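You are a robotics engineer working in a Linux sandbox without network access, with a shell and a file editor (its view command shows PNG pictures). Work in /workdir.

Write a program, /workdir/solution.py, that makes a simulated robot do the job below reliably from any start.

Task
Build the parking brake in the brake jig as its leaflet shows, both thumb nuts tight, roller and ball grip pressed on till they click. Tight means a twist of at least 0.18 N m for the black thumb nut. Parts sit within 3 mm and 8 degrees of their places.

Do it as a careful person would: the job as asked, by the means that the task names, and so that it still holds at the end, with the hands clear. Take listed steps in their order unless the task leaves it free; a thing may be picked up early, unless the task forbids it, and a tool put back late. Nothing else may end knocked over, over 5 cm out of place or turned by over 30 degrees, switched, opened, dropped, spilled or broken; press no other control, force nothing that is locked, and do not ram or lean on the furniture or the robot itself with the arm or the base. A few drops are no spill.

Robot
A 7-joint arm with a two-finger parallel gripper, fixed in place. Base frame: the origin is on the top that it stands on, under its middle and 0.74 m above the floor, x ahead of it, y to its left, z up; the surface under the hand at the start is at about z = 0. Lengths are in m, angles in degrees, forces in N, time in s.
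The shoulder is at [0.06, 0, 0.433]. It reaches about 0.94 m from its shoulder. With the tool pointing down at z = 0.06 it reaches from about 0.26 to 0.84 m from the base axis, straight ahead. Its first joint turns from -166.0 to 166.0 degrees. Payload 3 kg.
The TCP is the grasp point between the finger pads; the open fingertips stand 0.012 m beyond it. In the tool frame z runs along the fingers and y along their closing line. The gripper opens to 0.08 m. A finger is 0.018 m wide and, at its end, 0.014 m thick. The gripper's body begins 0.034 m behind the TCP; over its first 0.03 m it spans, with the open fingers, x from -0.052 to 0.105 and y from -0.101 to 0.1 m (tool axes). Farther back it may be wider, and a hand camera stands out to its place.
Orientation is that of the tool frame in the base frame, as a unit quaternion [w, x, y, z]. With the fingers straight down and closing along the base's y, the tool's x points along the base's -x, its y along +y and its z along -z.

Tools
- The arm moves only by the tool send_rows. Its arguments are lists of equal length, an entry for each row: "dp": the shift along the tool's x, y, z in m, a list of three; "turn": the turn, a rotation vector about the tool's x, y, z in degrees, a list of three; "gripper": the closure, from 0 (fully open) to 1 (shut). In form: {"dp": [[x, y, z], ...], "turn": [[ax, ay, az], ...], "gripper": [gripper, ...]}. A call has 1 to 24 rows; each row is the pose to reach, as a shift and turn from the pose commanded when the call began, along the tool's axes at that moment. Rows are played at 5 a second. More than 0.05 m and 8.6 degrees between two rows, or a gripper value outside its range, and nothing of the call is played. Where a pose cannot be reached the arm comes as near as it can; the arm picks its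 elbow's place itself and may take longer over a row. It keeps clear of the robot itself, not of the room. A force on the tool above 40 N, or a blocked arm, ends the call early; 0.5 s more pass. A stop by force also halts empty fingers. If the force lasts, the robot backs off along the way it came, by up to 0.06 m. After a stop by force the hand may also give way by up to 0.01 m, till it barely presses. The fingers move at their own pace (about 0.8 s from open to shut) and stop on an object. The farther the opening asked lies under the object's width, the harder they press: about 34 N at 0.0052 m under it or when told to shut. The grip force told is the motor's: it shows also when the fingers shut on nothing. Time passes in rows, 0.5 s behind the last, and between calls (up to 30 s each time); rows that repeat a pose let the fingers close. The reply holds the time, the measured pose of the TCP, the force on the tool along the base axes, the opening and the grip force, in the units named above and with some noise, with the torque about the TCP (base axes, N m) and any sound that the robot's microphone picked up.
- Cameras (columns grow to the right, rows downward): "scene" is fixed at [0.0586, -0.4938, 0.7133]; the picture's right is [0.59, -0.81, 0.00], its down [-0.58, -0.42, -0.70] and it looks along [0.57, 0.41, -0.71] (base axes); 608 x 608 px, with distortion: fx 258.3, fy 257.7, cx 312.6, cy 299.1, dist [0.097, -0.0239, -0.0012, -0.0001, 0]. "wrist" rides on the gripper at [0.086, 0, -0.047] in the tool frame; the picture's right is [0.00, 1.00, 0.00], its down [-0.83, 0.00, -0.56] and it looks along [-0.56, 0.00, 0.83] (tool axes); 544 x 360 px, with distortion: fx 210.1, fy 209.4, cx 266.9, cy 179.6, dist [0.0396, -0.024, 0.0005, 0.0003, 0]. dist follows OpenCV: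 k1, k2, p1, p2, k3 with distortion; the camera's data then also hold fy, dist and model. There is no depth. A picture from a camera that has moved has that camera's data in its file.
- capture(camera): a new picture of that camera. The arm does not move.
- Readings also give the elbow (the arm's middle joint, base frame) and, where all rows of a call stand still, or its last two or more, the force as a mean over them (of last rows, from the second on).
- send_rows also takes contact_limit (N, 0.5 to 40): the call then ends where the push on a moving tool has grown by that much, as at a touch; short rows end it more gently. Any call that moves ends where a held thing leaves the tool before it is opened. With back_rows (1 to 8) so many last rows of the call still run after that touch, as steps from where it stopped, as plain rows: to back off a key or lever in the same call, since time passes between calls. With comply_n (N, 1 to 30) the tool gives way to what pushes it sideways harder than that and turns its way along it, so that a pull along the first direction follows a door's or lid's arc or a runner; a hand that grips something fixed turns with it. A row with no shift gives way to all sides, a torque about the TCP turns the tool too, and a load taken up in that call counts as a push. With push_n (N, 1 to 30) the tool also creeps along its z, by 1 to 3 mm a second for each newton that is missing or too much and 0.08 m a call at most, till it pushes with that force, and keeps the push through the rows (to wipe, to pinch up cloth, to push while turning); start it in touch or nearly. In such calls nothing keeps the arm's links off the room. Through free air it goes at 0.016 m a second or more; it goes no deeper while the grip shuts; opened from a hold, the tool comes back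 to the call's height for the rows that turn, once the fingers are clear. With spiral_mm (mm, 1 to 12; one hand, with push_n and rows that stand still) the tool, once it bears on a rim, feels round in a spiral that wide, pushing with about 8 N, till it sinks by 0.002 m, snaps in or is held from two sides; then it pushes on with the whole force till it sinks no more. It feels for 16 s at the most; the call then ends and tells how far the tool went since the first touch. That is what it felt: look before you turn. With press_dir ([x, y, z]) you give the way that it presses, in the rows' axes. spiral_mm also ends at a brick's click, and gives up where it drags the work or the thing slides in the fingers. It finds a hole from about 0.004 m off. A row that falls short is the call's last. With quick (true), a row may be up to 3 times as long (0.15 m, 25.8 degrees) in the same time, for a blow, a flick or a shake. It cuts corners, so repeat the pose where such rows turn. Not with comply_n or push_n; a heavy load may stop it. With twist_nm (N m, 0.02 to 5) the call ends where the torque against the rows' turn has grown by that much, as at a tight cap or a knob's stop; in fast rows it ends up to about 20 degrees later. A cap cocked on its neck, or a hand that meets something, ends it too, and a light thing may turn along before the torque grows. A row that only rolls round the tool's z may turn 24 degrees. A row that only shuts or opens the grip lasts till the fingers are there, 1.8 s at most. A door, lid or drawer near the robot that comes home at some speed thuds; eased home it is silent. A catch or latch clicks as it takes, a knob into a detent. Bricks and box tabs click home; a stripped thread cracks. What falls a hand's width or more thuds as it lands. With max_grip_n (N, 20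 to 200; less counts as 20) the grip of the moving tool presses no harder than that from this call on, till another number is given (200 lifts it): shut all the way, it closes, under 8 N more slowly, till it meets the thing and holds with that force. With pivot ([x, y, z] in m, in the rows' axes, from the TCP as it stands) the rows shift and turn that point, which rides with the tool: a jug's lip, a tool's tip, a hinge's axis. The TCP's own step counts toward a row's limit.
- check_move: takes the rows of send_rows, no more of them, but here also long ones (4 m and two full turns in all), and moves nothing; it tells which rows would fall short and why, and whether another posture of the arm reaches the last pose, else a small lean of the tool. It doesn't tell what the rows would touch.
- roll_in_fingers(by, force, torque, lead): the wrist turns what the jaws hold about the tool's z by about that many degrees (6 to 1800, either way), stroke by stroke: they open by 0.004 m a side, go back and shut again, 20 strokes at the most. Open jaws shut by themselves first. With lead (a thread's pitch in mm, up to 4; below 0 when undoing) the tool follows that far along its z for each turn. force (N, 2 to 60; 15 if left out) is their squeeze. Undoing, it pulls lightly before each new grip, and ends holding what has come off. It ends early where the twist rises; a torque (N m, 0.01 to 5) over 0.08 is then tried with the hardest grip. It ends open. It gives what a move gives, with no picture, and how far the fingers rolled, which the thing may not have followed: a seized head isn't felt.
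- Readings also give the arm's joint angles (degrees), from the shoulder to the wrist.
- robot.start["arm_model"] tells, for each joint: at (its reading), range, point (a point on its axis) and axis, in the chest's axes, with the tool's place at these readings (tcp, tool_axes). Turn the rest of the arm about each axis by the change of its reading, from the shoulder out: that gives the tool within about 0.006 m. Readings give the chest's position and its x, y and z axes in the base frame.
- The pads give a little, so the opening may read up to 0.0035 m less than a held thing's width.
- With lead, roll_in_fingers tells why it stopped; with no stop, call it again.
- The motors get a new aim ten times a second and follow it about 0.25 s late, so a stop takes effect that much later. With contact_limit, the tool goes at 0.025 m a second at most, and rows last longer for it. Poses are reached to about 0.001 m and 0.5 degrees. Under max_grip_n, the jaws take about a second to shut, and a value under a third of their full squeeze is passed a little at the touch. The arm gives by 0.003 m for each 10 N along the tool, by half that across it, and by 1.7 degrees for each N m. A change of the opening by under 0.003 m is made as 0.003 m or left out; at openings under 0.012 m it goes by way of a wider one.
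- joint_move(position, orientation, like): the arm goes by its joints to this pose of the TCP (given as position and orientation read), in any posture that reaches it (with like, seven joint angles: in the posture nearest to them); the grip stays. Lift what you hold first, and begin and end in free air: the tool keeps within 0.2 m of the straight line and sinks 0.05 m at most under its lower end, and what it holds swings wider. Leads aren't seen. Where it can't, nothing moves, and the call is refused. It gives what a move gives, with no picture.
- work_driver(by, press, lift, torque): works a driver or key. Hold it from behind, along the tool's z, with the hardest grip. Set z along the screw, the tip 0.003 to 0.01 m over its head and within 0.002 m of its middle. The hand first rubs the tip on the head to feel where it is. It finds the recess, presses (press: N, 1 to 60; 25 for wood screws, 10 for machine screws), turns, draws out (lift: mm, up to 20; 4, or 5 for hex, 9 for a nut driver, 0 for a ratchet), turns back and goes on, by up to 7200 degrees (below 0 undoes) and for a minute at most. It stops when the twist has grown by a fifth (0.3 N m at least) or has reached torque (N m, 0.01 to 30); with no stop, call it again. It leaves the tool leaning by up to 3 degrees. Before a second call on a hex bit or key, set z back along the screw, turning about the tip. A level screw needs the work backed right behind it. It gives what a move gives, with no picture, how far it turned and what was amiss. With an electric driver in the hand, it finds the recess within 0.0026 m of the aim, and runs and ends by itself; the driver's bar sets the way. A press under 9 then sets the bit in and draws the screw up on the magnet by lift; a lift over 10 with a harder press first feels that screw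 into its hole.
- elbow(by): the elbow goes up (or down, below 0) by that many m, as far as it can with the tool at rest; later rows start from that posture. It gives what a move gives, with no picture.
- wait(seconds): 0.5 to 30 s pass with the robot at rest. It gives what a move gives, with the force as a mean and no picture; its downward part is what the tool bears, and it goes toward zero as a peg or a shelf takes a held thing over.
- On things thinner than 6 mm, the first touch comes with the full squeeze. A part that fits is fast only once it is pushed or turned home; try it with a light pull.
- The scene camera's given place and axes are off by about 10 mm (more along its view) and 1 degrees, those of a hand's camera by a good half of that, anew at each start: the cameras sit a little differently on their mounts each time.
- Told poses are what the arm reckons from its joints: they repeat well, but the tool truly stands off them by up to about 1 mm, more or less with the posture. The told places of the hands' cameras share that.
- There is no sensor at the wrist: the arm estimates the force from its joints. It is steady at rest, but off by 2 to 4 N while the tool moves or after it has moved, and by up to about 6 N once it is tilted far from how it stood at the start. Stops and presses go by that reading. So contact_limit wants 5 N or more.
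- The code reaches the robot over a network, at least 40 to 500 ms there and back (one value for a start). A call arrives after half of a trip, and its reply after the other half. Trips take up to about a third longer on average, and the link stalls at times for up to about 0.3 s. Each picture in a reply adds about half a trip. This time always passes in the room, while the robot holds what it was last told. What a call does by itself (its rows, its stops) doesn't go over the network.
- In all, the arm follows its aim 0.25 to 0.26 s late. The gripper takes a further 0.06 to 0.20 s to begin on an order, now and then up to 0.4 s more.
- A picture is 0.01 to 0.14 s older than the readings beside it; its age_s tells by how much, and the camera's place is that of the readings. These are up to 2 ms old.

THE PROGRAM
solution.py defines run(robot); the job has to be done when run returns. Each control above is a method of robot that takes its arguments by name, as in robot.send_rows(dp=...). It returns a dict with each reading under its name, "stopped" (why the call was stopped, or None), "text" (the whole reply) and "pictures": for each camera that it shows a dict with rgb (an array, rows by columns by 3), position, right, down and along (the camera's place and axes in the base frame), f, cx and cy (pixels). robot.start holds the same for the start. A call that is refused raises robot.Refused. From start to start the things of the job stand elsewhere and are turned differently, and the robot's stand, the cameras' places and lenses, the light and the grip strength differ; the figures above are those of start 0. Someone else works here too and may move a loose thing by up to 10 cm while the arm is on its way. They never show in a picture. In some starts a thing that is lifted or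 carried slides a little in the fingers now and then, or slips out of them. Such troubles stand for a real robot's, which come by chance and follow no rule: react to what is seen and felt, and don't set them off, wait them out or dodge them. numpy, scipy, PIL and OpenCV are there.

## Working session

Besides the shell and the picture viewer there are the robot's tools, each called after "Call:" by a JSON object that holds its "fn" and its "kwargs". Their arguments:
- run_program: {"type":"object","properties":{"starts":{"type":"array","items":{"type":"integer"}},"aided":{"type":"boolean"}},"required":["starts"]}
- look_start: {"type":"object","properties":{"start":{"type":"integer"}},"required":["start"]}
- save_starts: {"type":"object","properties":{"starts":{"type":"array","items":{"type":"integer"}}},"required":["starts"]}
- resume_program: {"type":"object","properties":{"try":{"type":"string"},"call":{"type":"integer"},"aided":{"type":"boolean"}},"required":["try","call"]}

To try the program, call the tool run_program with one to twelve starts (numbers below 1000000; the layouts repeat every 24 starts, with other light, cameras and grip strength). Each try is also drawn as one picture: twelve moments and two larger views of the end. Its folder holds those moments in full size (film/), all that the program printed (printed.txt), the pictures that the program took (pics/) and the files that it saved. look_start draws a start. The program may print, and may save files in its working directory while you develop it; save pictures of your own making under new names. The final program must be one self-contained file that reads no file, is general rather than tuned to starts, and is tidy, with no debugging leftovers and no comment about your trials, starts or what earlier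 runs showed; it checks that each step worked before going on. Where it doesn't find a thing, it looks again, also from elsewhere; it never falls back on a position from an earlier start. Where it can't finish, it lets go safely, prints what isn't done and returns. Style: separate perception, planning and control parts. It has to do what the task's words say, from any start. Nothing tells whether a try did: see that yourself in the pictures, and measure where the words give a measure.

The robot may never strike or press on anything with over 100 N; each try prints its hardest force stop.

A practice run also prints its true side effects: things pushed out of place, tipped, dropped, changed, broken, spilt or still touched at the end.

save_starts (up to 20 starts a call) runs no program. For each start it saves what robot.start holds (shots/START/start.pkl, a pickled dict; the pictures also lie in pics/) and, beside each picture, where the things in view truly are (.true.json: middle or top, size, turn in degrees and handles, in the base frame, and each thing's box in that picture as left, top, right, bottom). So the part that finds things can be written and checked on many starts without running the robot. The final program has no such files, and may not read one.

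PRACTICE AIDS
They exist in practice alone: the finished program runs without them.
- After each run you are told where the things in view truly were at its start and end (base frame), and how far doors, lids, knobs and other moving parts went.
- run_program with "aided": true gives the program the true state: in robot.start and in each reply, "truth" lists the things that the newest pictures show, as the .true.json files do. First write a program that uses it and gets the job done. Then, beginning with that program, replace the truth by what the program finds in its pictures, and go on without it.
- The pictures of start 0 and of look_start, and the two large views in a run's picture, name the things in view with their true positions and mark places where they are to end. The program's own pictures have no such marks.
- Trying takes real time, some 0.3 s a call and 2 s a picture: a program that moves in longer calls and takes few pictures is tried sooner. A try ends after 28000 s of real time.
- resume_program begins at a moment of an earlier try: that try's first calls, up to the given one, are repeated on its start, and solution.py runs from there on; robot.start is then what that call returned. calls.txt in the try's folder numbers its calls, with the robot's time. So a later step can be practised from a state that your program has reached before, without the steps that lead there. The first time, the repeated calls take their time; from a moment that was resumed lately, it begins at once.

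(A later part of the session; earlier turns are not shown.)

```bash
cd /workdir && cat src/a_geometry.py src/b_shapes.py
```

```text
"""Builds the parking brake in the brake jig, as its leaflet shows.

Lengths are in metres (shapes are written in millimetres), angles in degrees, and poses are 4 x 4 matrices.
The file has these parts: geometry, shapes, perception, planning, control and the job itself.
"""
import itertools
from functools import cached_property

import cv2
import numpy as np
from scipy.spatial import ConvexHull, cKDTree
from scipy.spatial.transform import Rotation

MM = 1e-3
EX, EY, EZ = np.eye(3)


class Trouble(Exception):
    """A step did not go as planned."""


# ======================================================================================================================
# Geometry
# ======================================================================================================================

def unit(v):
    v = np.asarray(v, float)
    return v / np.maximum(np.linalg.norm(v, axis=-1, keepdims=True), 1e-12)


def turn(axis, degrees):
    return Rotation.from_rotvec(np.radians(degrees) * unit(axis)).as_matrix()


def turn_vector(rotation):
    return Rotation.from_matrix(rotation).as_rotvec(degrees=True)


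def angle_between(a, b):
    return np.degrees(np.arccos(np.clip(np.dot(unit(a), unit(b)), -1, 1)))


def align(a, b):
    """The smallest rotation that takes direction a to direction b."""
    axis = np.cross(a, b)
    if np.linalg.norm(axis) < 1e-9:
        axis = np.cross(a, EX if abs(unit(a)[0]) < 0.9 else EY)
    return turn(axis, angle_between(a, b))


def pose(position=(0, 0, 0), rotation=np.eye(3)):
    result = np.eye(4)
    result[:3, :3], result[:3, 3] = rotation, position
    return result


def flat_pose(x, y, z, yaw=0.0):
    return pose((x, y, z), turn(EZ, yaw))


def yaw_of(frame):
    return np.degrees(np.arctan2(frame[1, 0], frame[0, 0]))


def inverse(frame):
    return pose(-frame[:3, :3].T @ frame[:3, 3], frame[:3, :3].T)


def apply(frame, points):
    return np.asarray(points) @ frame[:3, :3].T + frame[:3, 3]


def shifted(frames, by):
    frames = np.array(frames, float)
    frames[..., :3, 3] += by
    return frames


def nudged(frame, step, centre):
    """The frame after a shift step[:3] and a turn step[3:] (radians) about centre."""
    rotation = Rotation.from_rotvec(step[3:]).as_matrix()
    return pose(centre + step[:3] + rotation @ (frame[:3, 3] - centre), rotation @ frame[:3, :3])


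def blend(a, b, share):
    rotation = Rotation.from_rotvec(turn_vector(b[:3, :3] @ a[:3, :3].T) * share, degrees=True).as_matrix()
    return pose(a[:3, 3] + share * (b[:3, 3] - a[:3, 3]), rotation @ a[:3, :3])


def apart(a, b):
    """Distance and angle between two poses."""
    return np.linalg.norm(a[:3, 3] - b[:3, 3]), np.linalg.norm(turn_vector(b[:3, :3] @ a[:3, :3].T))


class Grid:
    """Cubic cells that fill a box."""

    def __init__(self, low, high, cell):
        self.low, self.cell = low.astype(np.float32), np.float32(cell)
        self.points = np.stack(np.meshgrid(*[np.arange(a, b, cell) for a, b in zip(low, high)], indexing='ij'), -1)
        self.shape = self.points.shape[:3]

    def cells(self, points):
        """Indices of the cells nearest to the points."""
        return tuple(np.clip(((points[..., k] - self.low[k]) / self.cell + 0.5).astype(np.int32), 0, self.shape[k] - 1)
                     for k in range(3))


class Solid:
    """A convex solid, the hull of some points (mm). A bore only lends its rims to the outline of its body."""

    def __init__(self, points, material, bore=False):
        hull = ConvexHull(np.asarray(points, float) * MM)
        self.material, self.bore = material, bore
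        self.corners = hull.points[hull.vertices]
        self.planes = np.unique(np.round(hull.equations, 7), axis=0)
        self.triangles = hull.points[hull.simplices]
        self.centre = (self.corners.min(0) + self.corners.max(0)) / 2
        self.radius = np.linalg.norm(self.corners - self.centre, axis=1).max()
        self.large = self.radius > 0.1
        face, side = np.nonzero(hull.neighbors > np.arange(len(hull.neighbors))[:, None])
        normals = np.stack([hull.equations[face, :3], hull.equations[hull.neighbors[face, side], :3]], 1)
        ends = np.stack([self.triangles[face, (side + 1) % 3], self.triangles[face, (side + 2) % 3]], 1)
        bent = np.sum(normals[:, 0] * normals[:, 1], 1) < 0.99999
        self.edge_ends, self.edge_normals = ends[bent], normals[bent]

    def distance(self, points):
        """Negative inside; outside, never more than the true distance."""
        return (points @ self.planes[:, :3].T + self.planes[:, 3]).max(-1)

    def blocks(self, points, rays):
        """Which of the rays from the points pass through the solid."""
        outside = points @ self.planes[:, :3].T + self.planes[:, 3] + 0.1 * MM
        rate = rays @ self.planes[:, :3].T
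        cross = -outside / np.where(np.abs(rate) < 1e-12, 1e-12, rate)
        return np.maximum(np.where(rate < 0, cross, 0).max(1), 0) < np.where(rate >= 0, cross, 1).min(1)

    def surface(self, spacing):
        """Points all over the solid, about spacing apart; of a large solid, along its edges only."""
        if self.large:
            spacing = self.radius / 25
            return np.vstack([np.linspace(a, b, 2 + int(np.linalg.norm(b - a) / spacing)) for a, b in self.edge_ends])
        points = [self.corners]
        for a, b, c in self.triangles:
            steps = int(np.ceil(max(np.linalg.norm(b - a), np.linalg.norm(c - a), np.linalg.norm(c - b)) / spacing))
            i, j = np.triu_indices(steps + 1)
            points.append(a + np.outer(i, b - a) / steps + np.outer(j - i, c - a) / steps)
        points = np.vstack(points)
        return points[np.unique(np.floor(points / spacing), axis=0, return_index=True)[1]]


def ring(x, y, z, radius):
    sides = 16 if radius < 2.5 or radius > 30 else 24 if radius < 7 else 36
    angles = np.arange(sides) * 2 * np.pi / sides
    radius *= 1 + (np.pi / sides) ** 2 / 3
    return np.c_[x + radius * np.cos(angles), y + radius * np.sin(angles), np.full(sides, z)]


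def slab(discs, bottom, top, material):
    """An upright plate whose outline is the hull of discs (x, y, radius)."""
    return Solid(np.vstack([ring(x, y, z, radius) for x, y, radius in discs for z in (bottom, top)]), material)


def pin(x, y, radius, bottom, top, material, taper=0.0, tip=0.0):
    """An upright cylinder whose radius shrinks by taper over the last tip of its length."""
    rings = [(bottom, radius), (top - tip, radius), (top, radius - taper)]
    return Solid(np.vstack([ring(x, y, z, r) for z, r in rings]), material)


def bore(x, y, radius, bottom, top, material):
    return Solid(np.vstack([ring(x, y, z, radius) for z in (bottom, top)]), material, bore=True)


def box(xs, ys, zs, material=None):
    return Solid(list(itertools.product(xs, ys, zs)), material)


def sphere(z, radius, material):
    angles = np.radians(np.arange(-84, 85, 12))
    rings = [ring(0, 0, z + radius * np.sin(a), radius * np.cos(a) * 1.002) for a in angles]
    return Solid(np.vstack(rings), material)


class Body:
    """A rigid thing made of solids, with samples of its edges (for sight) and of its surface (for clearance)."""

    def __init__(self, solids, edge_step=1.2 * MM, surface_step=2.5 * MM):
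        self.solids = [solid for solid in solids if not solid.bore]
        self.corners = np.vstack([solid.corners for solid in self.solids])
        self.centre = (self.corners.min(0) + self.corners.max(0)) / 2
        self.radius = np.linalg.norm(self.corners - self.centre, axis=1).max()
        self.solid_centres = np.array([solid.centre for solid in self.solids])
        self.solid_radii = np.array([solid.radius for solid in self.solids])
        self.surface = np.vstack([solid.surface(surface_step) for solid in self.solids])
        samples = [self._edge_samples(solid, edge_step) for solid in solids]
        self.edge_points, self.edge_tangents, self.edge_normals, self.edge_lengths = map(np.concatenate, zip(*samples))
        self.edge_solid = np.concatenate([np.full(len(s[0]), k) for k, s in enumerate(samples)])
        self.edge_is_rim = np.array([solid.bore for solid in solids])[self.edge_solid]
        self.edge_material = np.array([solid.material or '' for solid in solids])[self.edge_solid]
        self.edge_is_sharp = np.sum(self.edge_normals[:, 0] * self.edge_normals[:, 1], 1) < 0.65

    def _edge_samples(self, solid, step):
        along = solid.edge_ends[:, 1] - solid.edge_ends[:, 0]
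        lengths = np.linalg.norm(along, axis=1)
        counts = np.maximum(1, np.round(lengths / step)).astype(int)
        edge = np.repeat(np.arange(len(counts)), counts)
        share = (np.concatenate([np.arange(n) for n in counts]) + 0.5) / counts[edge]
        points, normals = solid.edge_ends[edge, 0] + share[:, None] * along[edge], solid.edge_normals[edge]
        keep = np.ones(len(points), bool)
        if solid.bore:
            keep = np.abs(normals[:, :, 2]).max(1) > 0.99
        else:
            lean = 0.05 * MM * unit(normals[:, 0] - normals[:, 1])
            for other in self.solids:
                if other is not solid:
                    covered = [other.distance(points + sign * lean) < 0 for sign in (1, -1)]
                    keep &= ~(covered[0] | covered[1]) if other.material == solid.material else ~(
                        covered[0] & covered[1])
        return points[keep], unit(along)[edge][keep], normals[keep], (lengths / counts)[edge][keep]

    def distance(self, points):
        return np.min([solid.distance(points) for solid in self.solids], axis=0)

    def may_block(self, points, eye):
        rays = eye - points
        share = np.clip(np.sum((self.centre - points) * rays, 1) / np.sum(rays * rays, 1), 0, 1)
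        return np.linalg.norm(points + share[:, None] * rays - self.centre, axis=1).min() < self.radius

    def blocks(self, points, eye):
        """Which of the points the body hides from the eye."""
        rays = eye - points
        offsets = self.solid_centres[:, None] - points
        share = np.clip(np.sum(offsets * rays, 2) / np.sum(rays * rays, 1), 0, 1)
        near = np.linalg.norm(share[..., None] * rays - offsets, axis=2) < self.solid_radii[:, None]
        hidden = np.zeros(len(points), bool)
        for solid, rows in zip(self.solids, near):
            if rows.any():
                hidden[rows] |= solid.blocks(points[rows], rays[rows])
        return hidden

    def outline(self, eye, most):
        """Every so-manieth of the edge samples that show from the eye, which of them lie on the silhouette, and the
        stride."""
        facing = np.einsum('nij,nj->ni', self.edge_normals, eye - self.edge_points) > 0
        contour = (facing[:, 0] != facing[:, 1]) & ~self.edge_is_rim
        cap_shows = np.any(facing & (np.abs(self.edge_normals[:, :, 2]) > 0.99), axis=1)
        index = np.flatnonzero(np.where(self.edge_is_rim, cap_shows, contour | (facing.all(1) & self.edge_is_sharp)))
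        stride = 1 + len(index) // most
        index = index[::stride]
        index = index[~self.blocks(self.edge_points[index], eye)]
        points, contour = self.edge_points[index], contour[index]
        across = unit(np.cross(points - eye, self.edge_tangents[index]))
        beside = points + 1 * MM * across * np.sign(np.einsum('ni,nki->n', across, self.edge_normals[index]))[:, None]
        if len(self.solids) > 1 and self.radius < 0.1:
            contour &= ~self.blocks(2 * beside - eye, eye)
        return index, contour, stride


# ======================================================================================================================
# Shapes (mm). A part's z is up when it is built in; the jig's x runs along its label and its y towards the leaflet.
# ======================================================================================================================

STUD_PITCH, LINK_PITCH = 56.6, 47.2
JIG_PLATE = box((-99.5, 99.5), (-87.4, 87.4), (0, 14), 'green')
JIG = Body(
    [JIG_PLATE, box((-71.4, -0.3), (-71.7, -59.2), (13.9, 14.15), 'grey')]
    + [pin(x, y, 4.5, 14, 23.4, 'grey', 1.3, 3) for x, y in
       ((-26.8, -2.2), (-8.3, -15.1), (1.7, 24.3), (35.9, -15.1), (67.9, 4.6))]
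    + [pin(x, y, 4, 14, 34, 'grey', 1.45, 3.7) for x, y in ((-73.3, 41.2), (-55.4, 62.7), (44.5, -55), (71.8, -50.3))]
    + [pin(x, y, 8.1, 14, 25, 'grey') for x, y in ((-82.2, 67.1), (60.6, -66.4))]
    + [pin(x, y, 5.2, 14, 14.8, 'black') for x in (-90, 90) for y in (-78.8, 78.8)], edge_step=1.6 * MM)

BOARD_PLATE = box((-95, 95), (-115, 115), (0, 10), 'wood')
FIRST_BOARD = Body(
    [BOARD_PLATE] + [box((x - 4, x + 4), (y - 16, y + 16), (10, 18), 'wood') for x, y in
                     ((-64, 89), (36.5, 89), (-50, 23), (8, 23))]
    + [pin(66.5, y, r, 10, top, 'grey') for y in (-32, -87.5) for r, top in ((6, 18), (3, 23))], edge_step=3 * MM)
SECOND_BOARD = Body(
    [BOARD_PLATE] + [box((x - 4, x + 4), ys, (10, 18), 'wood') for x in (16, 43) for ys in ((-42, 13), (-104, -76))]
    + [pin(x, y, r, 10, top, 'grey') for x, y, foot in
       ((-66, 89, 6), (-5, 89, 6), (61, 87, 6), (-68.5, 29, 9), (-69, -33, 6), (-69, -88, 6))
       for r, top in ((foot, 18), (3, 23))], edge_step=3 * MM)
LEAFLET = Body([Solid([(x, y, z) for x in (-210, 210) for y, z in ((0, 0), (0, 3), (150, 265), (193, 0))], 'grey')],
               edge_step=5 * MM, surface_step=0.02)

# The bench's fixtures and the wall, in the jig's frame, and the robot's own stand, in the base frame.
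FIXTURES = Body([box((250, 668), (142, 520), (0, 104)), box((-547, -333), (158, 432), (0, 14)),
                 box((-550, -326), (171, 206), (0, 212)), box((-528, -352), (206, 375), (0, 105)),
                 box((-900, -600), (-100, 520), (0, 270)),
                 box((468, 700), (-112, 132), (0, 30)), box((490, 700), (-112, 132), (0, 95)),
                 box((-900, 900), (515, 600), (0, 1500))], edge_step=0.5, surface_step=0.04)
STAND = Body([box((-200, 151), (-133, 219), (72, 104)), pin(0, 0, 130, 0, 72, None), pin(-140, 205, 45, 104, 1200, None),
              pin(60, 0, 78, 104, 250, None, 20, 90), box((-90, 60), (-95, 95), (104, 200)),
              pin(60, 0, 62, 250, 520, None)], edge_step=0.5, surface_step=0.02)

# The hand, in the tool frame. The finger is the one on the +y side, shut.
PALM = Body([Solid([(sx * x, sy * y, z) for sx in (-1, 1) for sy in (-1, 1)
                    for x, y, z in ((19, 94, -34), (22, 102, -42), (24, 104, -78), (32, 100, -105), (32, 45, -126))], None),
             box((-52, 30), (-18, 18), (-110, -46)),
             Solid([(x, y, z) for y in (-16, 16) for x, z in
                    ((72, -66), (99, -50), (116, -72), (90, -90), (30, -110), (30, -95))], None)],
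            edge_step=0.05, surface_step=9 * MM)
FINGER = Body([box((-9, 9), (0, 14.5), (-6, 12)),
               Solid([(sx * x, y, z) for sx in (-1, 1) for x, y, z in
                      ((9, 0, -6), (9, 15, -3), (10.5, 26, -24), (10.5, 26, -36), (10.5, 2, -36))], None)],
              edge_step=1.2 * MM, surface_step=4 * MM)
CAMERA = pose((0.0857, 0, -0.0477), turn(EY, -34.2) @ turn(EZ, 90))
DOWN = np.diag([-1.0, 1.0, -1.0])


def fingers(tool, gap):
    return [(FINGER, tool @ flat_pose(0, side * gap / 2, 0, 90 - 90 * side)) for side in (1, -1)]


def bores(xs, radius, top, material):
    return [bore(x, 0, radius, 0, top, material) for x in xs]


MOUNT = Body([slab([(0, 0, 14.2), (STUD_PITCH, 0, 14.2)], 0, 7.5, 'black'), box((31, 63), (0, 50.6), (0, 7.5), 'black'),
              box((31, 63), (14.3, 50.6), (7.5, 33.8), 'black')]
             + [pin(x, 0, 3.85, 7.5, 36, 'black') for x in (0, STUD_PITCH)]
             + [pin(x, 0, 3.9, 36, 50, 'grey', 0.8, 2) for x in (0, STUD_PITCH)])
BUSH = Body([pin(0, 0, 10, 0, 3.2, 'orange'), pin(0, 0, 6.05, 3.2, 13.6, 'orange')] + bores([0], 4.1, 13.6, 'orange'))
LEVER = Body([pin(0, 0, 12, 0, 9.9, 'blue'), slab([(28.3, 0, 8.9), (-96.2, 0, 8.9)], 0, 9.9, 'blue'),
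              pin(28.3, 0, 2.4, 9.9, 20.6, 'grey', 0.5, 1), pin(-96.2, 0, 3.5, 9.9, 24.4, 'grey', 0.5, 1)]
             + bores([0], 6.6, 9.9, 'blue'))
SHOE_ARM = Body([pin(0, 0, 12, 0, 9.9, 'grey'), slab([(0, 0, 9), (73, 0, 9)], 0, 9.9, 'grey'),
                 pin(40.6, 0, 2.5, 9.9, 20.6, 'grey', 0.5, 1), pin(73, 0, 4.85, 9.9, 46.3, 'grey', 0.5, 1)]
                + bores([0], 6.65, 9.9, 'grey'))
LINK = Body([slab([(0, 0, 8), (LINK_PITCH, 0, 8)], 0, 6.8, 'orange')] + bores([0, LINK_PITCH], 3.6, 6.8, 'orange'))
COLLAR = Body([pin(0, 0, 9, 0, 10.9, 'grey')] + bores([0], 4.3, 10.9, 'grey'))
COVER = Body([slab([(0, 0, 12.9), (STUD_PITCH, 0, 12.9), (STUD_PITCH / 2, -21, 8)], 0, 5.8, 'grey')]
             + bores([0, STUD_PITCH], 4.6, 5.8, 'grey'))
NUT = Body([pin(0, 0, 13, 6, 15.7, 'black'), pin(0, 0, 8, 0, 6, 'black')] + bores([0], 4.75, 15.7, 'black'))
ROLLER = Body([pin(0, 0, 11.1, 0, 46, 'black')])
BALL = Body([sphere(21.5, 15.7, 'red'), pin(0, 0, 8.8, 0, 12, 'red')])


class Kind:
    """A sort of part: its body, its main colour, how it mostly rests, and points within it and on its skin."""

    def __init__(self, name, body, material, rest=np.eye(3), round_=False, flips=()):
        self.name, self.body, self.material, self.rest, self.round = name, body, material, rest, round_
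        self.flips = [np.eye(4)] + [nudged(np.eye(4), np.r_[0, 0, 0, np.pi * axis], body.centre) for axis in flips]
        self.grid = Grid(body.corners.min(0) - 4 * MM, body.corners.max(0) + 5 * MM, 1 * MM)
        self.skin = body.surface[::1 + len(body.surface) // 60]
        points = np.random.default_rng(0).permutation(self.grid.points.reshape(-1, 3))[:8000]
        depth = np.min([solid.distance(points) for solid in body.solids if solid.material == material], axis=0)
        self.inside = points[np.abs(depth + 1.5 * MM) < 0.9 * MM][:80]

    @cached_property
    def distances(self):
        return np.stack([self.body.distance(layer) for layer in self.grid.points]).astype(np.float32)

    def likenesses(self, frame):
        """The poses in which the part is just as it is in this one."""
        frames = frame @ np.array(self.flips)
        if not self.round:
            return frames
        return np.array([frame @ flat_pose(0, 0, 0, np.degrees(np.arctan2(frame[2, 1], frame[2, 0])) + spin)
                         for frame in frames for spin in range(0, 360, 15)])

    def likeness_near(self, frame, other):
        """The likeness of a pose that is turned least from another pose."""
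        frame = min(self.likenesses(frame), key=lambda likeness: apart(likeness, other)[1])
        return pose(frame[:3, 3], align(other[:3, 2], frame[:3, 2]) @ other[:3, :3]) if self.round else frame


class Furnishing:
    """A sort of thing that stands level, with points just inside and just outside of its main colour."""
    round = False

    def __init__(self, name, body, material, probes):
        self.name, self.body, self.material, (self.inside, self.outside) = name, body, material, probes


def frame_of_points(xs, ys, z, inset):
    """Points along a rectangle, drawn in by inset (mm)."""
    xs, ys = (np.linspace(low + inset, high - inset, 9) for low, high in (xs, ys))
    return np.array([(x, y, z) for x in xs for y in ys if x in xs[[0, -1]] or y in ys[[0, -1]]]) * MM


def plate_probes(half_x, half_y, top, blanks=()):
    xs, ys = (-half_x, half_x), (-half_y, half_y)
    return (np.vstack([frame_of_points(xs, ys, top, inset) for inset in (5, 22)]),
            np.vstack([frame_of_points(xs, ys, top, -7), np.reshape(blanks, (-1, 3)) * MM]))


def leaflet_probes():
    def border(inset):
        sides = [(side * (210 - inset), 0.492 * up, 0.87 * up) for side in (-1, 1) for up in range(10, 130, 15)]
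        return np.array(sides + [(x, 0.7 * inset, max(0, 1.2 * inset)) for x in range(-200, 201, 20)]) * MM
    return np.vstack([border(6), border(20)]), border(-12)


ON_ITS_SIDE = turn(EY, 90)
KINDS = {kind.name: kind for kind in (
    Furnishing('jig', JIG, 'green', plate_probes(99.5, 87.4, 14, [(x, -65.5, 14) for x in range(-68, 0, 6)])),
    Furnishing('first board', FIRST_BOARD, 'wood', plate_probes(95, 115, 10)),
    Furnishing('second board', SECOND_BOARD, 'wood', plate_probes(95, 115, 10)),
    Furnishing('leaflet', LEAFLET, 'grey', leaflet_probes()),
    Kind('mount', MOUNT, 'black'), Kind('bush', BUSH, 'orange', round_=True), Kind('lever', LEVER, 'blue'),
    Kind('shoe arm', SHOE_ARM, 'grey'), Kind('link', LINK, 'orange', flips=(EX, EY, EZ)),
    Kind('collar', COLLAR, 'grey', round_=True, flips=(EY,)), Kind('cover', COVER, 'grey', flips=(EY,)),
    Kind('thumb nut', NUT, 'black', round_=True),
    Kind('roller', ROLLER, 'black', ON_ITS_SIDE, True), Kind('ball grip', BALL, 'red', ON_ITS_SIDE, True))}
```

```bash
cd /workdir && cat src/c1_views.py src/c2_search.py
```

```text
# ======================================================================================================================
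# Perception: pictures, colours and edges
# ======================================================================================================================

def ramp(value, none, full):
    return np.clip((value - none) / (full - none), 0, 1)


def bench_colour(rgb):
    """The colour of the blue-grey bench, against which all other colours are judged."""
    pixels = cv2.GaussianBlur(rgb.astype(np.float32), (0, 0), 1.5)[::2, ::2].reshape(-1, 3) + 4
    blueness = np.log(pixels[:, 2] / pixels[:, 0])
    plain = (np.abs(np.log(pixels[:, 1] ** 2 / (pixels[:, 0] * pixels[:, 2]))) < 0.25) & (pixels[:, 1] > 35)
    counts, edges = np.histogram(blueness[plain], 120, (-0.3, 0.9))
    counts = np.convolve(counts, np.ones(5), 'same')
    bluest = np.flatnonzero(counts > 0.25 * counts.max())[-1]
    peak = edges[max(0, bluest - 8) + counts[max(0, bluest - 8):].argmax()]
    return np.median(pixels[plain & (np.abs(blueness - peak) < 0.04)], 0)


# How much a pixel looks like each material, from its blueness, greenness and lightness (logarithms; bench = 0).
MATERIALS = {
    'bench': lambda b, g, v: ramp(np.abs(b), 0.16, 0.08) * ramp(np.abs(g), 0.12, 0.06),
    'wood': lambda b, g, v: ramp(np.abs(b + 0.7), 0.3, 0.16) * ramp(np.abs(g - 0.05), 0.14, 0.08),
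    'green': lambda b, g, v: ramp(g, 0.07, 0.15) * ramp(np.abs(b + 0.13), 0.4, 0.25),
    'blue': lambda b, g, v: ramp(b, 0.15, 0.4) * ramp(g, 0.25, 0.1),
    'red': lambda b, g, v: ramp(g - 0.1 * b, -0.03, -0.15) * ramp(b, -0.4, -0.7),
    'orange': lambda b, g, v: ramp(b, -0.9, -1.2) * ramp(g - 0.1 * b, -0.15, -0.03),
    'black': lambda b, g, v: ramp(np.abs(b + 0.25) - 0.4 * ramp(v, -0.8, -1.7), 0.24, 0.13)
    * ramp(g - 0.2 * ramp(v, -1.6, -2.6), 0.13, 0.06) * ramp(v, 0.3, -0.2),
    'grey': lambda b, g, v: ramp(np.abs(b + 0.29), 0.23, 0.13) * ramp(np.abs(g), 0.12, 0.06) * ramp(v, -1.1, -0.7)}


class View:
    """One picture with its camera."""

    def __init__(self, picture, bench, mounting=np.eye(4)):
        self.rgb, self.bench = picture['rgb'], bench
        axes = Rotation.from_matrix(np.c_[picture['right'], picture['down'], picture['along']]).as_matrix()
        self.told = pose(picture['position'], axes)
        self.pose, self.tool = self.told @ mounting, self.told @ inverse(CAMERA)
        self.focal, self.centre = np.array([picture['f'], picture['fy']]), np.array([picture['cx'], picture['cy']])
        self.distortion = np.array(picture['dist'], float)
        self.image = cv2.GaussianBlur(self.rgb.astype(np.float32), (0, 0), 0.6)
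        self.hand = []
        self._likeness = {}

    @property
    def eye(self):
        return self.pose[:3, 3]

    def likeness(self, material):
        if material not in self._likeness:
            logs = np.log((self.image + 4) / self.bench.astype(np.float32))
            blueness, greenness = logs[..., 2] - logs[..., 0], logs[..., 1] - (logs[..., 0] + logs[..., 2]) / 2
            self._likeness[material] = MATERIALS[material](blueness, greenness, logs.mean(2)).astype(np.float32)
        return self._likeness[material]

    def project(self, points):
        """Pixels of points, and which of them lie inside the picture."""
        local = apply(inverse(self.pose), points)
        flat = local[..., :2] / np.maximum(local[..., 2:], 5 * MM)
        x, y = flat[..., 0], flat[..., 1]
        k1, k2, p1, p2, k3 = self.distortion
        r2 = np.minimum(x * x + y * y, 3.0)
        bent = flat * (1 + r2 * (k1 + r2 * (k2 + r2 * k3)))[..., None]
        bent += np.stack([2 * p1 * x * y + p2 * (r2 + 2 * x * x), p1 * (r2 + 2 * y * y) + 2 * p2 * x * y], -1)
        pixels = bent * self.focal + self.centre
        size = np.array(self.rgb.shape[1::-1])
        return pixels, (local[..., 2] > 0.02) & np.all((pixels > 3) & (pixels < size - 4), -1)

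    def pixel_rates(self, points):
        """How the pixels of points move with them (n x 2 x 3)."""
        local = apply(inverse(self.pose), points)
        rates = self.pose[:3, :2].T[None] - (local[:, :2] / local[:, 2:])[:, :, None] * self.pose[:3, 2]
        return rates * (self.focal / local[:, 2:])[:, :, None]

    def sees(self, points, others=()):
        """Which points lie in the picture and are hidden neither by the fingers nor by the other things."""
        shown = self.project(points)[1]
        for body, frame in itertools.chain(self.hand, others):
            back = inverse(frame)
            if shown.any() and body.may_block(apply(back, points), apply(back, self.eye)):
                shown[shown] = ~body.blocks(apply(back, points[shown]), apply(back, self.eye))
        return shown


def sample(image, pixels):
    """Image values at a grid of pixels."""
    return cv2.remap(image, pixels.astype(np.float32), None, cv2.INTER_LINEAR, borderMode=cv2.BORDER_REPLICATE)


class Outline:
    """The edges that a body shows in one view, to be matched with the picture's edges."""

    def __init__(self, view, body, frame, others=(), most=400):
        index, contour, stride = body.outline(apply(inverse(frame), view.eye), most)
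        shown = view.sees(apply(frame, body.edge_points[index]), others)
        self.shown = body.edge_lengths[index] @ shown / body.edge_lengths[index].sum()
        self.view, self.contour, index = view, contour[shown], index[shown]
        self.points, self.tangents = body.edge_points[index], body.edge_tangents[index]
        self.materials, self.rim = body.edge_material[index], body.edge_is_rim[index]
        self.outward = body.edge_normals[index].sum(1)
        self.outward[self.rim] *= (-1, -1, 0)
        self.lengths = body.edge_lengths[index] * stride

    def match(self, frame, reach):
        """Per sample: its place, its pixel rate across the edge, the offset to the edge seen, a weight, its length."""
        if not len(self.points):
            return np.zeros((0, 3)), np.zeros((0, 3)), np.zeros(0), np.zeros(0), np.zeros(0)
        view, points = self.view, apply(frame, self.points)
        pixels, rates = view.project(points)[0], view.pixel_rates(points)
        along = np.einsum('nij,nj->ni', rates, self.tangents @ frame[:3, :3].T)
        lengths, along = np.linalg.norm(along, axis=1) * self.lengths, unit(along)
        across = np.c_[along[:, 1], -along[:, 0]]
        across *= np.where(np.einsum('ni,nij,nj->n', across, rates, self.outward @ frame[:3, :3].T) < 0, -1, 1)[:, None]
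        steps = np.arange(-np.ceil(5 * reach) - 4, np.ceil(5 * reach) + 7) * 0.5
        grid = pixels[:, None] + steps[:, None] * across[:, None]
        colours = sample(view.image, grid + 0.6 * along[:, None]) + sample(view.image, grid - 0.6 * along[:, None])
        contrast = np.linalg.norm(colours[:, 2:] - colours[:, :-2], axis=2)[:, 2:-4] * (50 / view.bench[1])
        likeness = np.zeros(grid.shape[:2], np.float32)
        for material in set(self.materials):
            rows = self.materials == material
            likeness[rows] = sample(view.likeness(material), grid[rows])
        inside, outside, steps = likeness[:, :-8], likeness[:, 8:], steps[3:-5]
        fits = np.where(self.contour[:, None], inside * (1 - 0.7 * outside), 0.35 * np.maximum(inside, outside)) + 0.02
        before, middle, after = contrast[:, :-2], contrast[:, 1:-1], contrast[:, 2:]
        strength = ((middle > before) & (middle >= after)) * fits[:, 1:-1] * middle ** 2 / (middle ** 2 + 7 ** 2)
        best = np.arange(len(points)), (strength * np.exp(-0.5 * (steps[1:-1] / reach) ** 2)).argmax(1)
        bend = np.minimum(before[best] - 2 * middle[best] + after[best], -1e-6)
        offsets = steps[1:-1][best[1]] + np.clip(0.25 * (before[best] - after[best]) / bend, -0.3, 0.3)
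        weights = lengths * strength[best] / (1 + (offsets / (0.8 * reach)) ** 2)
        return points, np.einsum('ni,nij->nj', across, rates), offsets, weights, lengths


def motion_rates(points, rates, centre):
    """How the samples' offsets change with a shift of their body and its turn about centre."""
    return np.c_[rates, np.cross(points - centre, rates)]


class Fit:
    """The rigid motion that lays the edges of a group of (body, pose) on the pictures' edges.

    slack tells how far the group may shift along the axes and turn about them (m, radians), and play how far each
    view may be off sideways. Outlines may also swell by a fraction of a pixel, so that a thing's apparent size doesn't
    count for more than it can. share is the part of the edges that the pictures bear out, and shown the number
    of whole outlines that this rests on."""

    def __init__(self, group, views, others=(), slack=(0.01,) * 3 + (0.4,) * 3, reaches=(3, 2, 2, 1.5, 1, 1),
                 axes=np.eye(3), centre=None, play=0.7 * MM, most=300):
        self.group, self.views, self.others, self.most = group, views, list(others), most
        self.centre = apply(group[0][1], group[0][0].centre) if centre is None else centre
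        basis = np.eye(7 + 2 * len(views))
        basis[:3, :3] = basis[3:6, 3:6] = axes
        self.stiffness = basis @ np.diag(1 / np.square([*slack, 0.15] + [play, play] * len(views))) @ basis.T
        self.motion, self.moved, self.outlines, self.drawn_at = np.eye(4), np.zeros(len(basis)), [], None
        for reach in reaches:
            self._step(reach)
        self.pose = self.motion @ group[0][1]
        sums = sum((np.array([weights.sum(), lengths @ np.where(outline.contour, 1, 0.35), outline.shown / len(group)])
                    for _, outline, (*_, weights, lengths) in self._matches(1.2)), np.zeros(3))
        self.share, self.shown = sums[0] / max(sums[1], 1e-9), sums[2]

    def _matches(self, reach):
        now = self.motion @ pose(self.centre)
        if self.drawn_at is None or apart(now, self.drawn_at)[0] > 2 * MM or apart(now, self.drawn_at)[1] > 2:
            things, self.drawn_at = [(body, self.motion @ frame) for body, frame in self.group], now
            self.outlines = [[Outline(view, *thing, things[:k] + things[k + 1:] + self.others, self.most)
                              for k, thing in enumerate(things)] for view in self.views]
        for k, view in enumerate(self.views):
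            own = slice(7 + 2 * k, 9 + 2 * k)
            motion = shifted(self.motion, view.pose[:3, :2] @ self.moved[own])
            for outline, (_, frame) in zip(self.outlines[k], self.group):
                yield own, outline, outline.match(motion @ frame, reach)

    def _step(self, reach):
        centre = apply(self.motion, self.centre)
        normal, pull = self.stiffness.copy(), -self.stiffness @ self.moved
        for own, outline, (points, rates, offsets, weights, _) in self._matches(reach):
            jacobian = np.zeros((len(points), len(pull)))
            jacobian[:, :7] = np.c_[motion_rates(points, rates, centre), outline.contour | outline.rim]
            jacobian[:, own] = rates @ outline.view.pose[:3, :2]
            normal += jacobian.T @ (jacobian * weights[:, None]) / reach
            pull += jacobian.T @ (weights * (offsets - jacobian[:, 6] * self.moved[6])) / reach
        step = np.linalg.solve(normal, pull)
        self.motion, self.moved = nudged(self.motion, step[:6], centre), self.moved + step


def calibrate(views, jig, mounting, reaches):
    """The jig's pose and the true seat of the hand camera (as a change of its told pose), from views of the jig."""
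    count, moved = len(views), np.zeros(12 + 6 * len(views))
    for reach in reaches:
        play = np.array([0.4 * MM] * 3 + [0.001] * 3) * (1 if reach < 1.6 else 2 * reach)
        slack = np.r_[[0.008] * 3, [0.02] * 3, 0.02, 0.02, 0.3 * MM, 0.002, 0.002, 0.2, np.tile(play, count)]
        normal, pull = np.diag(slack ** -2), -moved * slack ** -2
        for k, view in enumerate(views):
            own = slice(12 + 6 * k, 18 + 6 * k)
            view.pose = nudged(view.told @ mounting, moved[own], jig[:3, 3])
            points, rates, offsets, weights, _ = Outline(view, JIG, jig).match(jig, reach)
            jacobian = np.zeros((len(points), len(moved)))
            jacobian[:, :6] = -motion_rates(points, rates, view.eye) @ np.kron(np.eye(2), view.pose[:3, :3])
            jacobian[:, 6:12] = motion_rates(points, rates, jig[:3, 3])
            jacobian[:, own] = -jacobian[:, 6:12]
            normal += jacobian.T @ (jacobian * weights[:, None])
            pull += jacobian.T @ (weights * offsets)
        step = np.linalg.solve(normal, pull)
        moved += step
        mounting, jig = mounting @ nudged(np.eye(4), step[:6], np.zeros(3)), nudged(jig, step[6:12], jig[:3, 3])
    for view in views:
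        view.pose = view.told @ mounting
    return jig, mounting


# ======================================================================================================================
# Perception: finding things
# ======================================================================================================================

FLAT_SLACK = (0.01, 0.01, 1e-6, 1e-6, 1e-6, 0.1)


def near_things(things, point, reach):
    return [(body, frame) for body, frame in things
            if np.linalg.norm(apply(frame, body.centre) - point) < body.radius + reach]


def open_pixels(view, things):
    """A mask of the pixels that none of the solids (solid, pose) covers."""
    mask = np.ones(view.rgb.shape[:2], np.uint8)
    for solid, frame in things + [(solid, frame) for body, frame in view.hand for solid in body.solids]:
        corners = apply(frame, solid.surface(0) if solid.large else solid.corners)
        corners = corners[(corners - view.eye) @ view.pose[:3, 2] > 0.02]
        if len(corners) > 2:
            hull = cv2.convexHull(np.round(view.project(corners)[0]).astype(np.int32))
            cv2.fillConvexPoly(mask, hull, 0)
            cv2.polylines(mask, [hull], True, 0, 2)
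    return mask


class Evidence:
    """From 0 to 1: how well several views agree that points lie in something of one material."""

    def __init__(self, views, material, known=()):
        alike = [(solid, frame) for body, frame in known for solid in body.solids
                 if solid.material in (material, None) or body is LEAFLET]
        self.layers = [(view, np.dstack([np.log(0.1 + 0.9 * view.likeness(material)), np.ones(view.rgb.shape[:2])])
                        .astype(np.float32) * open_pixels(view, alike)[..., None]) for view in views]

    def __call__(self, points):
        total = np.zeros(points.shape[:-1] + (2,), np.float32)
        for view, layer in self.layers:
            pixels, shown = view.project(points)
            total += shown[..., None] * sample(layer, pixels)
        return np.exp(total[..., 0] / np.maximum(total[..., 1], 1)) * (total[..., 1] > min(2, len(self.layers)) - 0.5)


class Volume(Grid):
    """The evidence for a material in the cells round a place, and the room that known things take up there."""
    HEIGHT = 0.085

    def __init__(self, views, material, known, middle, half, cell):
        super().__init__(np.r_[middle[:2] - half, -1.5 * cell], np.r_[middle[:2] + half, self.HEIGHT], cell)
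        self.depth = self.points[..., 2].copy()
        for body, frame in known:
            for solid in body.solids:
                corners = (apply(frame, solid.corners) - self.low) / cell
                cells = tuple(slice(max(0, int(low) - 2), max(0, int(high) + 4))
                              for low, high in zip(corners.min(0), corners.max(0)))
                self.depth[cells] = np.minimum(self.depth[cells], solid.distance(apply(inverse(frame), self.points[cells])))
        self.evidence = Evidence(views, material)(self.points.reshape(self.shape[0], -1, 3)).reshape(self.shape)
        self.evidence[self.depth < 0] = -0.3
        self.tops = np.where(self.depth < cell, self.points[..., 2] - np.maximum(self.depth, 0), 0).max(2)

    def clearance(self, points):
        """How far sets of points are above what could bear them."""
        return (points[..., 2] - self.tops[self.cells(points)[:2]]).min(-1)

    def rays(self, views, count, steps=7):
        """For some pixels that show the material, points along their rays where the other views allow it."""
        points, rays = self.points[(self.evidence > 0.55) & (self.depth > 1.5 * MM)], [np.zeros((0, steps, 3))]
        for view in views if len(points) else ():
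            pixels, ranges = view.project(points)[0], np.linalg.norm(points - view.eye, axis=1)
            bins = np.floor(pixels / (1.3 * self.cell * view.focal / ranges.mean())) @ (1, 1e4)
            order = np.lexsort((ranges, bins))
            _, first, sizes = np.unique(bins[order], return_index=True, return_counts=True)
            rays.append(points[order[first[:, None] + (np.outer(sizes - 1, np.linspace(0, 1, steps)) + 0.5).astype(int)]])
        rays = np.concatenate(rays)
        return rays[np.random.default_rng(1).permutation(len(rays))[:count]]


def placed(points, centres, rotations):
    return centres[:, None] + points @ rotations.transpose(0, 2, 1)


def climb(kind, rate, centres, rotations, spread, rounds, brood):
    """Better and better poses, bred from the best of those given; the best distinct ones with their rates."""
    random, marks = np.random.default_rng(1), np.eye(3)[2:] if kind.round else np.eye(3)[::2]
    for count in range(rounds):
        rates = np.concatenate([rate(centres[k:k + 1000], rotations[k:k + 1000]) for k in range(0, len(centres), 1000)])
        traits = np.c_[centres / 0.01, (marks @ rotations.transpose(0, 2, 1)).reshape(len(rates), -1) / 0.5]
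        best, rest = [], np.argsort(-rates)[:2000]
        while len(rest) and len(best) < max(6, 40 * 0.7 ** count):
            best.append(rest[0])
            rest = rest[np.linalg.norm(traits[rest] - traits[rest[0]], axis=1) > 1]
        if count == rounds - 1:
            return [(rates[k], pose(centres[k] - rotations[k] @ kind.body.centre, rotations[k])) for k in best]
        parents = np.resize(best, brood)
        steps = random.normal(size=(brood, 6)) * spread * 0.75 ** count
        steps[:len(best)] = 0
        centres = centres[parents] + steps[:, :3]
        rotations = Rotation.from_rotvec(steps[:, 3:]).as_matrix() @ rotations[parents]


def find_flat(kind, views, known, frame, xs, ys, yaws, tries=1500):
    """A thing that stands level in a region of the frame's plane, with its score."""
    def rate(centres, rotations):
        inside, outside = (evidence(placed(probes - kind.body.centre, centres, rotations)).mean(1)
                           for probes in (kind.inside, kind.outside))
        return inside - outside

    evidence = Evidence(views, kind.material, known)
    x, y, yaw = np.random.default_rng(1).uniform(*np.transpose([xs, ys, yaws]), (tries, 3)).T
    rotations = frame[:3, :3] @ Rotation.from_rotvec(np.outer(yaw, EZ), degrees=True).as_matrix()
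    centres = apply(frame, np.c_[x, y, 0 * x]) + rotations @ kind.body.centre
    return climb(kind, rate, centres, rotations, (0.012, 0.012, 0, 0, 0, 0.08), 8, 300)[0]


def find_seeds(kind, views, known, frame, xs, ys, count):
    """The likeliest places of a part in a region of the frame's plane, with their scores."""
    cell = max(2 * MM, np.sqrt(np.ptp(xs) * np.ptp(ys) / 40000))
    grid = np.stack(np.meshgrid(np.arange(*xs, cell), np.arange(*ys, cell)), -1)
    points = np.stack([apply(frame, np.dstack([grid, np.full(grid.shape[:2], z * MM)])) for z in (5, 12, 20, 28, 36)])
    levels = Evidence(views, kind.material, known)(points.reshape(-1, grid.shape[1], 3)) ** 2
    size, seeds = min(kind.body.radius / 2.2, 0.014) / cell, []
    levels = np.stack([cv2.GaussianBlur(level, (0, 0), size) - 0.7 * cv2.GaussianBlur(level, (0, 0), 3 * size)
                       for level in levels.reshape(points.shape[:3])])
    levels[:, STAND.distance(points[0] * (1, 1, 0) + 0.09 * EZ) < 0] = 0
    while len(seeds) < count and levels.max() > 0.06:
        seeds.append((levels.max(), points[np.unravel_index(levels.argmax(), levels.shape)]))
        levels[:, np.linalg.norm(points[0, ..., :2] - seeds[-1][1][:2], axis=2) < 0.8 * kind.body.radius + 0.006] = 0
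    return seeds


def best_views(views, known, point, count):
    """Views that show the point from close by and from directions well apart."""
    around = point + 0.012 * np.array([EX, -EX, EY, -EY, EZ])
    large = [(body, frame) for body, frame in known if body in (STAND, FIXTURES, LEAFLET)]
    rest, chosen = [view for view in views if view.sees(around, large).all()], []
    while rest and len(chosen) < count:
        chosen.append(min(rest, key=lambda view: np.linalg.norm(view.eye - point) * (
            1 + ramp(angle_between(point - view.eye, view.pose[:3, 2]), 30, 60)
            + sum(ramp(angle_between(view.eye - point, other.eye - point), 25, 0) for other in chosen))))
        rest.remove(chosen[-1])
    return chosen


class Sighting:
    """A part's pose fitted to the edges. Its worth is mostly the fit's share, and a little its being a usual pose."""

    def __init__(self, kind, frame, views, known, level=False):
        centre = apply(frame, kind.body.centre)
        if level:
            frame = nudged(frame, np.r_[0, 0, 0, np.radians(turn_vector(align(frame[:3, 2], EZ)))], centre)
        fit = Fit([(kind.body, frame)], views, near_things(known, centre, 0.1),
                  (0.005,) * 3 + ((1e-6, 1e-6, 0.2) if level else (0.2,) * 3), most=200)
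        sunk = -apply(fit.pose, kind.body.corners)[:, 2].min()
        self.pose = fit.pose
        self.worth = fit.share * min(1, fit.shown) * ramp(sunk, 8 * MM, 2 * MM) * (1.07 if level else 1)


def settle(kind, frame, views, known):
    """A free fit of a part and, if it lies nearly level, a level one."""
    free = Sighting(kind, frame, views, known)
    nearly_level = angle_between(free.pose[:3, 2], EZ) * kind.body.radius < 0.5
    return [free, Sighting(kind, free.pose, views, known, True)] if nearly_level else [free]


class PoseSearch:
    """Finds the pose of a part round a seed: first one that lies within what the views show of its colour and covers
    that, then one that fits the edges as well."""

    def __init__(self, kind, views, known, seed):
        self.kind, self.known, self.seed, self.random = kind, known, seed, np.random.default_rng(1)
        self.views, radius = best_views(views, known, seed, 5), kind.body.radius
        self.volume = Volume(self.views, kind.material, near_things(known, seed, 2 * radius + 0.02), seed,
                             1.8 * radius + 0.008, np.clip(radius / 18, 1.2 * MM, 2.2 * MM))
        self.rays = self.volume.rays(self.views, 200)

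    def fill(self, centres, rotations):
        kind, volume = self.kind, self.volume
        inside, skin = (placed(probes - kind.body.centre, centres, rotations) for probes in (kind.inside, kind.skin))
        lean = np.abs(np.arccos(np.clip(rotations[:, 2, 2], -1, 1)) - np.arccos(kind.rest[2, 2]))
        return (volume.evidence[volume.cells(inside)].mean(1) - 0.1 * ramp(volume.clearance(skin), 1 * MM, 8 * MM)
                - 0.06 * ramp(lean, 0, 0.8))

    def rate(self, centres, rotations):
        local = (self.rays.reshape(-1, 3) - centres[:, None]).astype(np.float32) @ rotations.astype(np.float32)
        misses = self.kind.distances[self.kind.grid.cells(local + self.kind.body.centre.astype(np.float32))]
        cover = ramp(misses.reshape(len(centres), len(self.rays), -1).min(2), 3 * MM, 0).mean(1)
        return (self.fill(centres, rotations) + cover) / 2

    def rough_poses(self, leans, tries):
        """Good poses with their rates, bred from ones that lean from the part's rest by about so many radians."""
        kind, volume, random = self.kind, self.volume, self.random
        odds = np.maximum(volume.evidence, 0.01) ** 4 * (np.linalg.norm(volume.points - self.seed, axis=-1) < 0.02)
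        anchors = volume.points.reshape(-1, 3)[random.choice(odds.size, tries, p=odds.ravel() / odds.sum())]
        spins = Rotation.from_rotvec(np.outer(random.uniform(0, 2 * np.pi, tries), EZ))
        tilts = Rotation.from_rotvec(random.normal(size=(tries, 3)) * np.resize(leans, tries)[:, None])
        rotations = (spins * tilts).as_matrix() @ kind.rest
        starts = kind.inside[random.integers(len(kind.inside), size=tries)] - kind.body.centre
        centres = anchors - np.einsum('nij,nj->ni', rotations, starts)
        kept, swing = np.argsort(-self.fill(centres, rotations))[:tries // 8], min(0.25, 0.004 / kind.body.radius + 0.06)
        spread = (0.003,) * 3 + (min(swing, max(leans)),) * 2 + (swing,)
        return climb(kind, self.rate, centres[kept], rotations[kept], spread, 9, tries // 30)

    def judged(self, frame):
        sightings = settle(self.kind, frame, self.views[:4], self.known)
        for sighting in sightings:
            where = apply(sighting.pose, self.kind.body.centre)[None], sighting.pose[None, :3, :3]
            sighting.score = sighting.worth * self.fill(*where)[0]
            sighting.merit = sighting.worth * max(0, self.rate(*where)[0]) ** 2
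        return sightings

    def best(self, *guesses):
        """The best sighting, or None. Poses that are likely already can be given as guesses."""
        if len(self.views) < 2 or len(self.rays) < 20:
            return None
        found = self.rough_poses([0], 6000)[:2] + self.rough_poses([0.1, 0.3, 1.5], 24000)
        good = [frame for rate, frame in found if rate >= max(rate for rate, _ in found) - 0.12]
        sightings = [sighting for frame in good + list(guesses) for sighting in self.judged(frame)]
        for _ in range(6):
            best = max(sightings, key=lambda sighting: sighting.merit)
            step = self.random.normal(size=6) * ((1.5 * MM,) * 3 + (min(0.2, 0.003 / self.kind.body.radius + 0.06),) * 3)
            if best.worth > 0.1:
                sightings += self.judged(nudged(best.pose, step, apply(best.pose, self.kind.body.centre)))
        return max(sightings, key=lambda sighting: sighting.merit)
```

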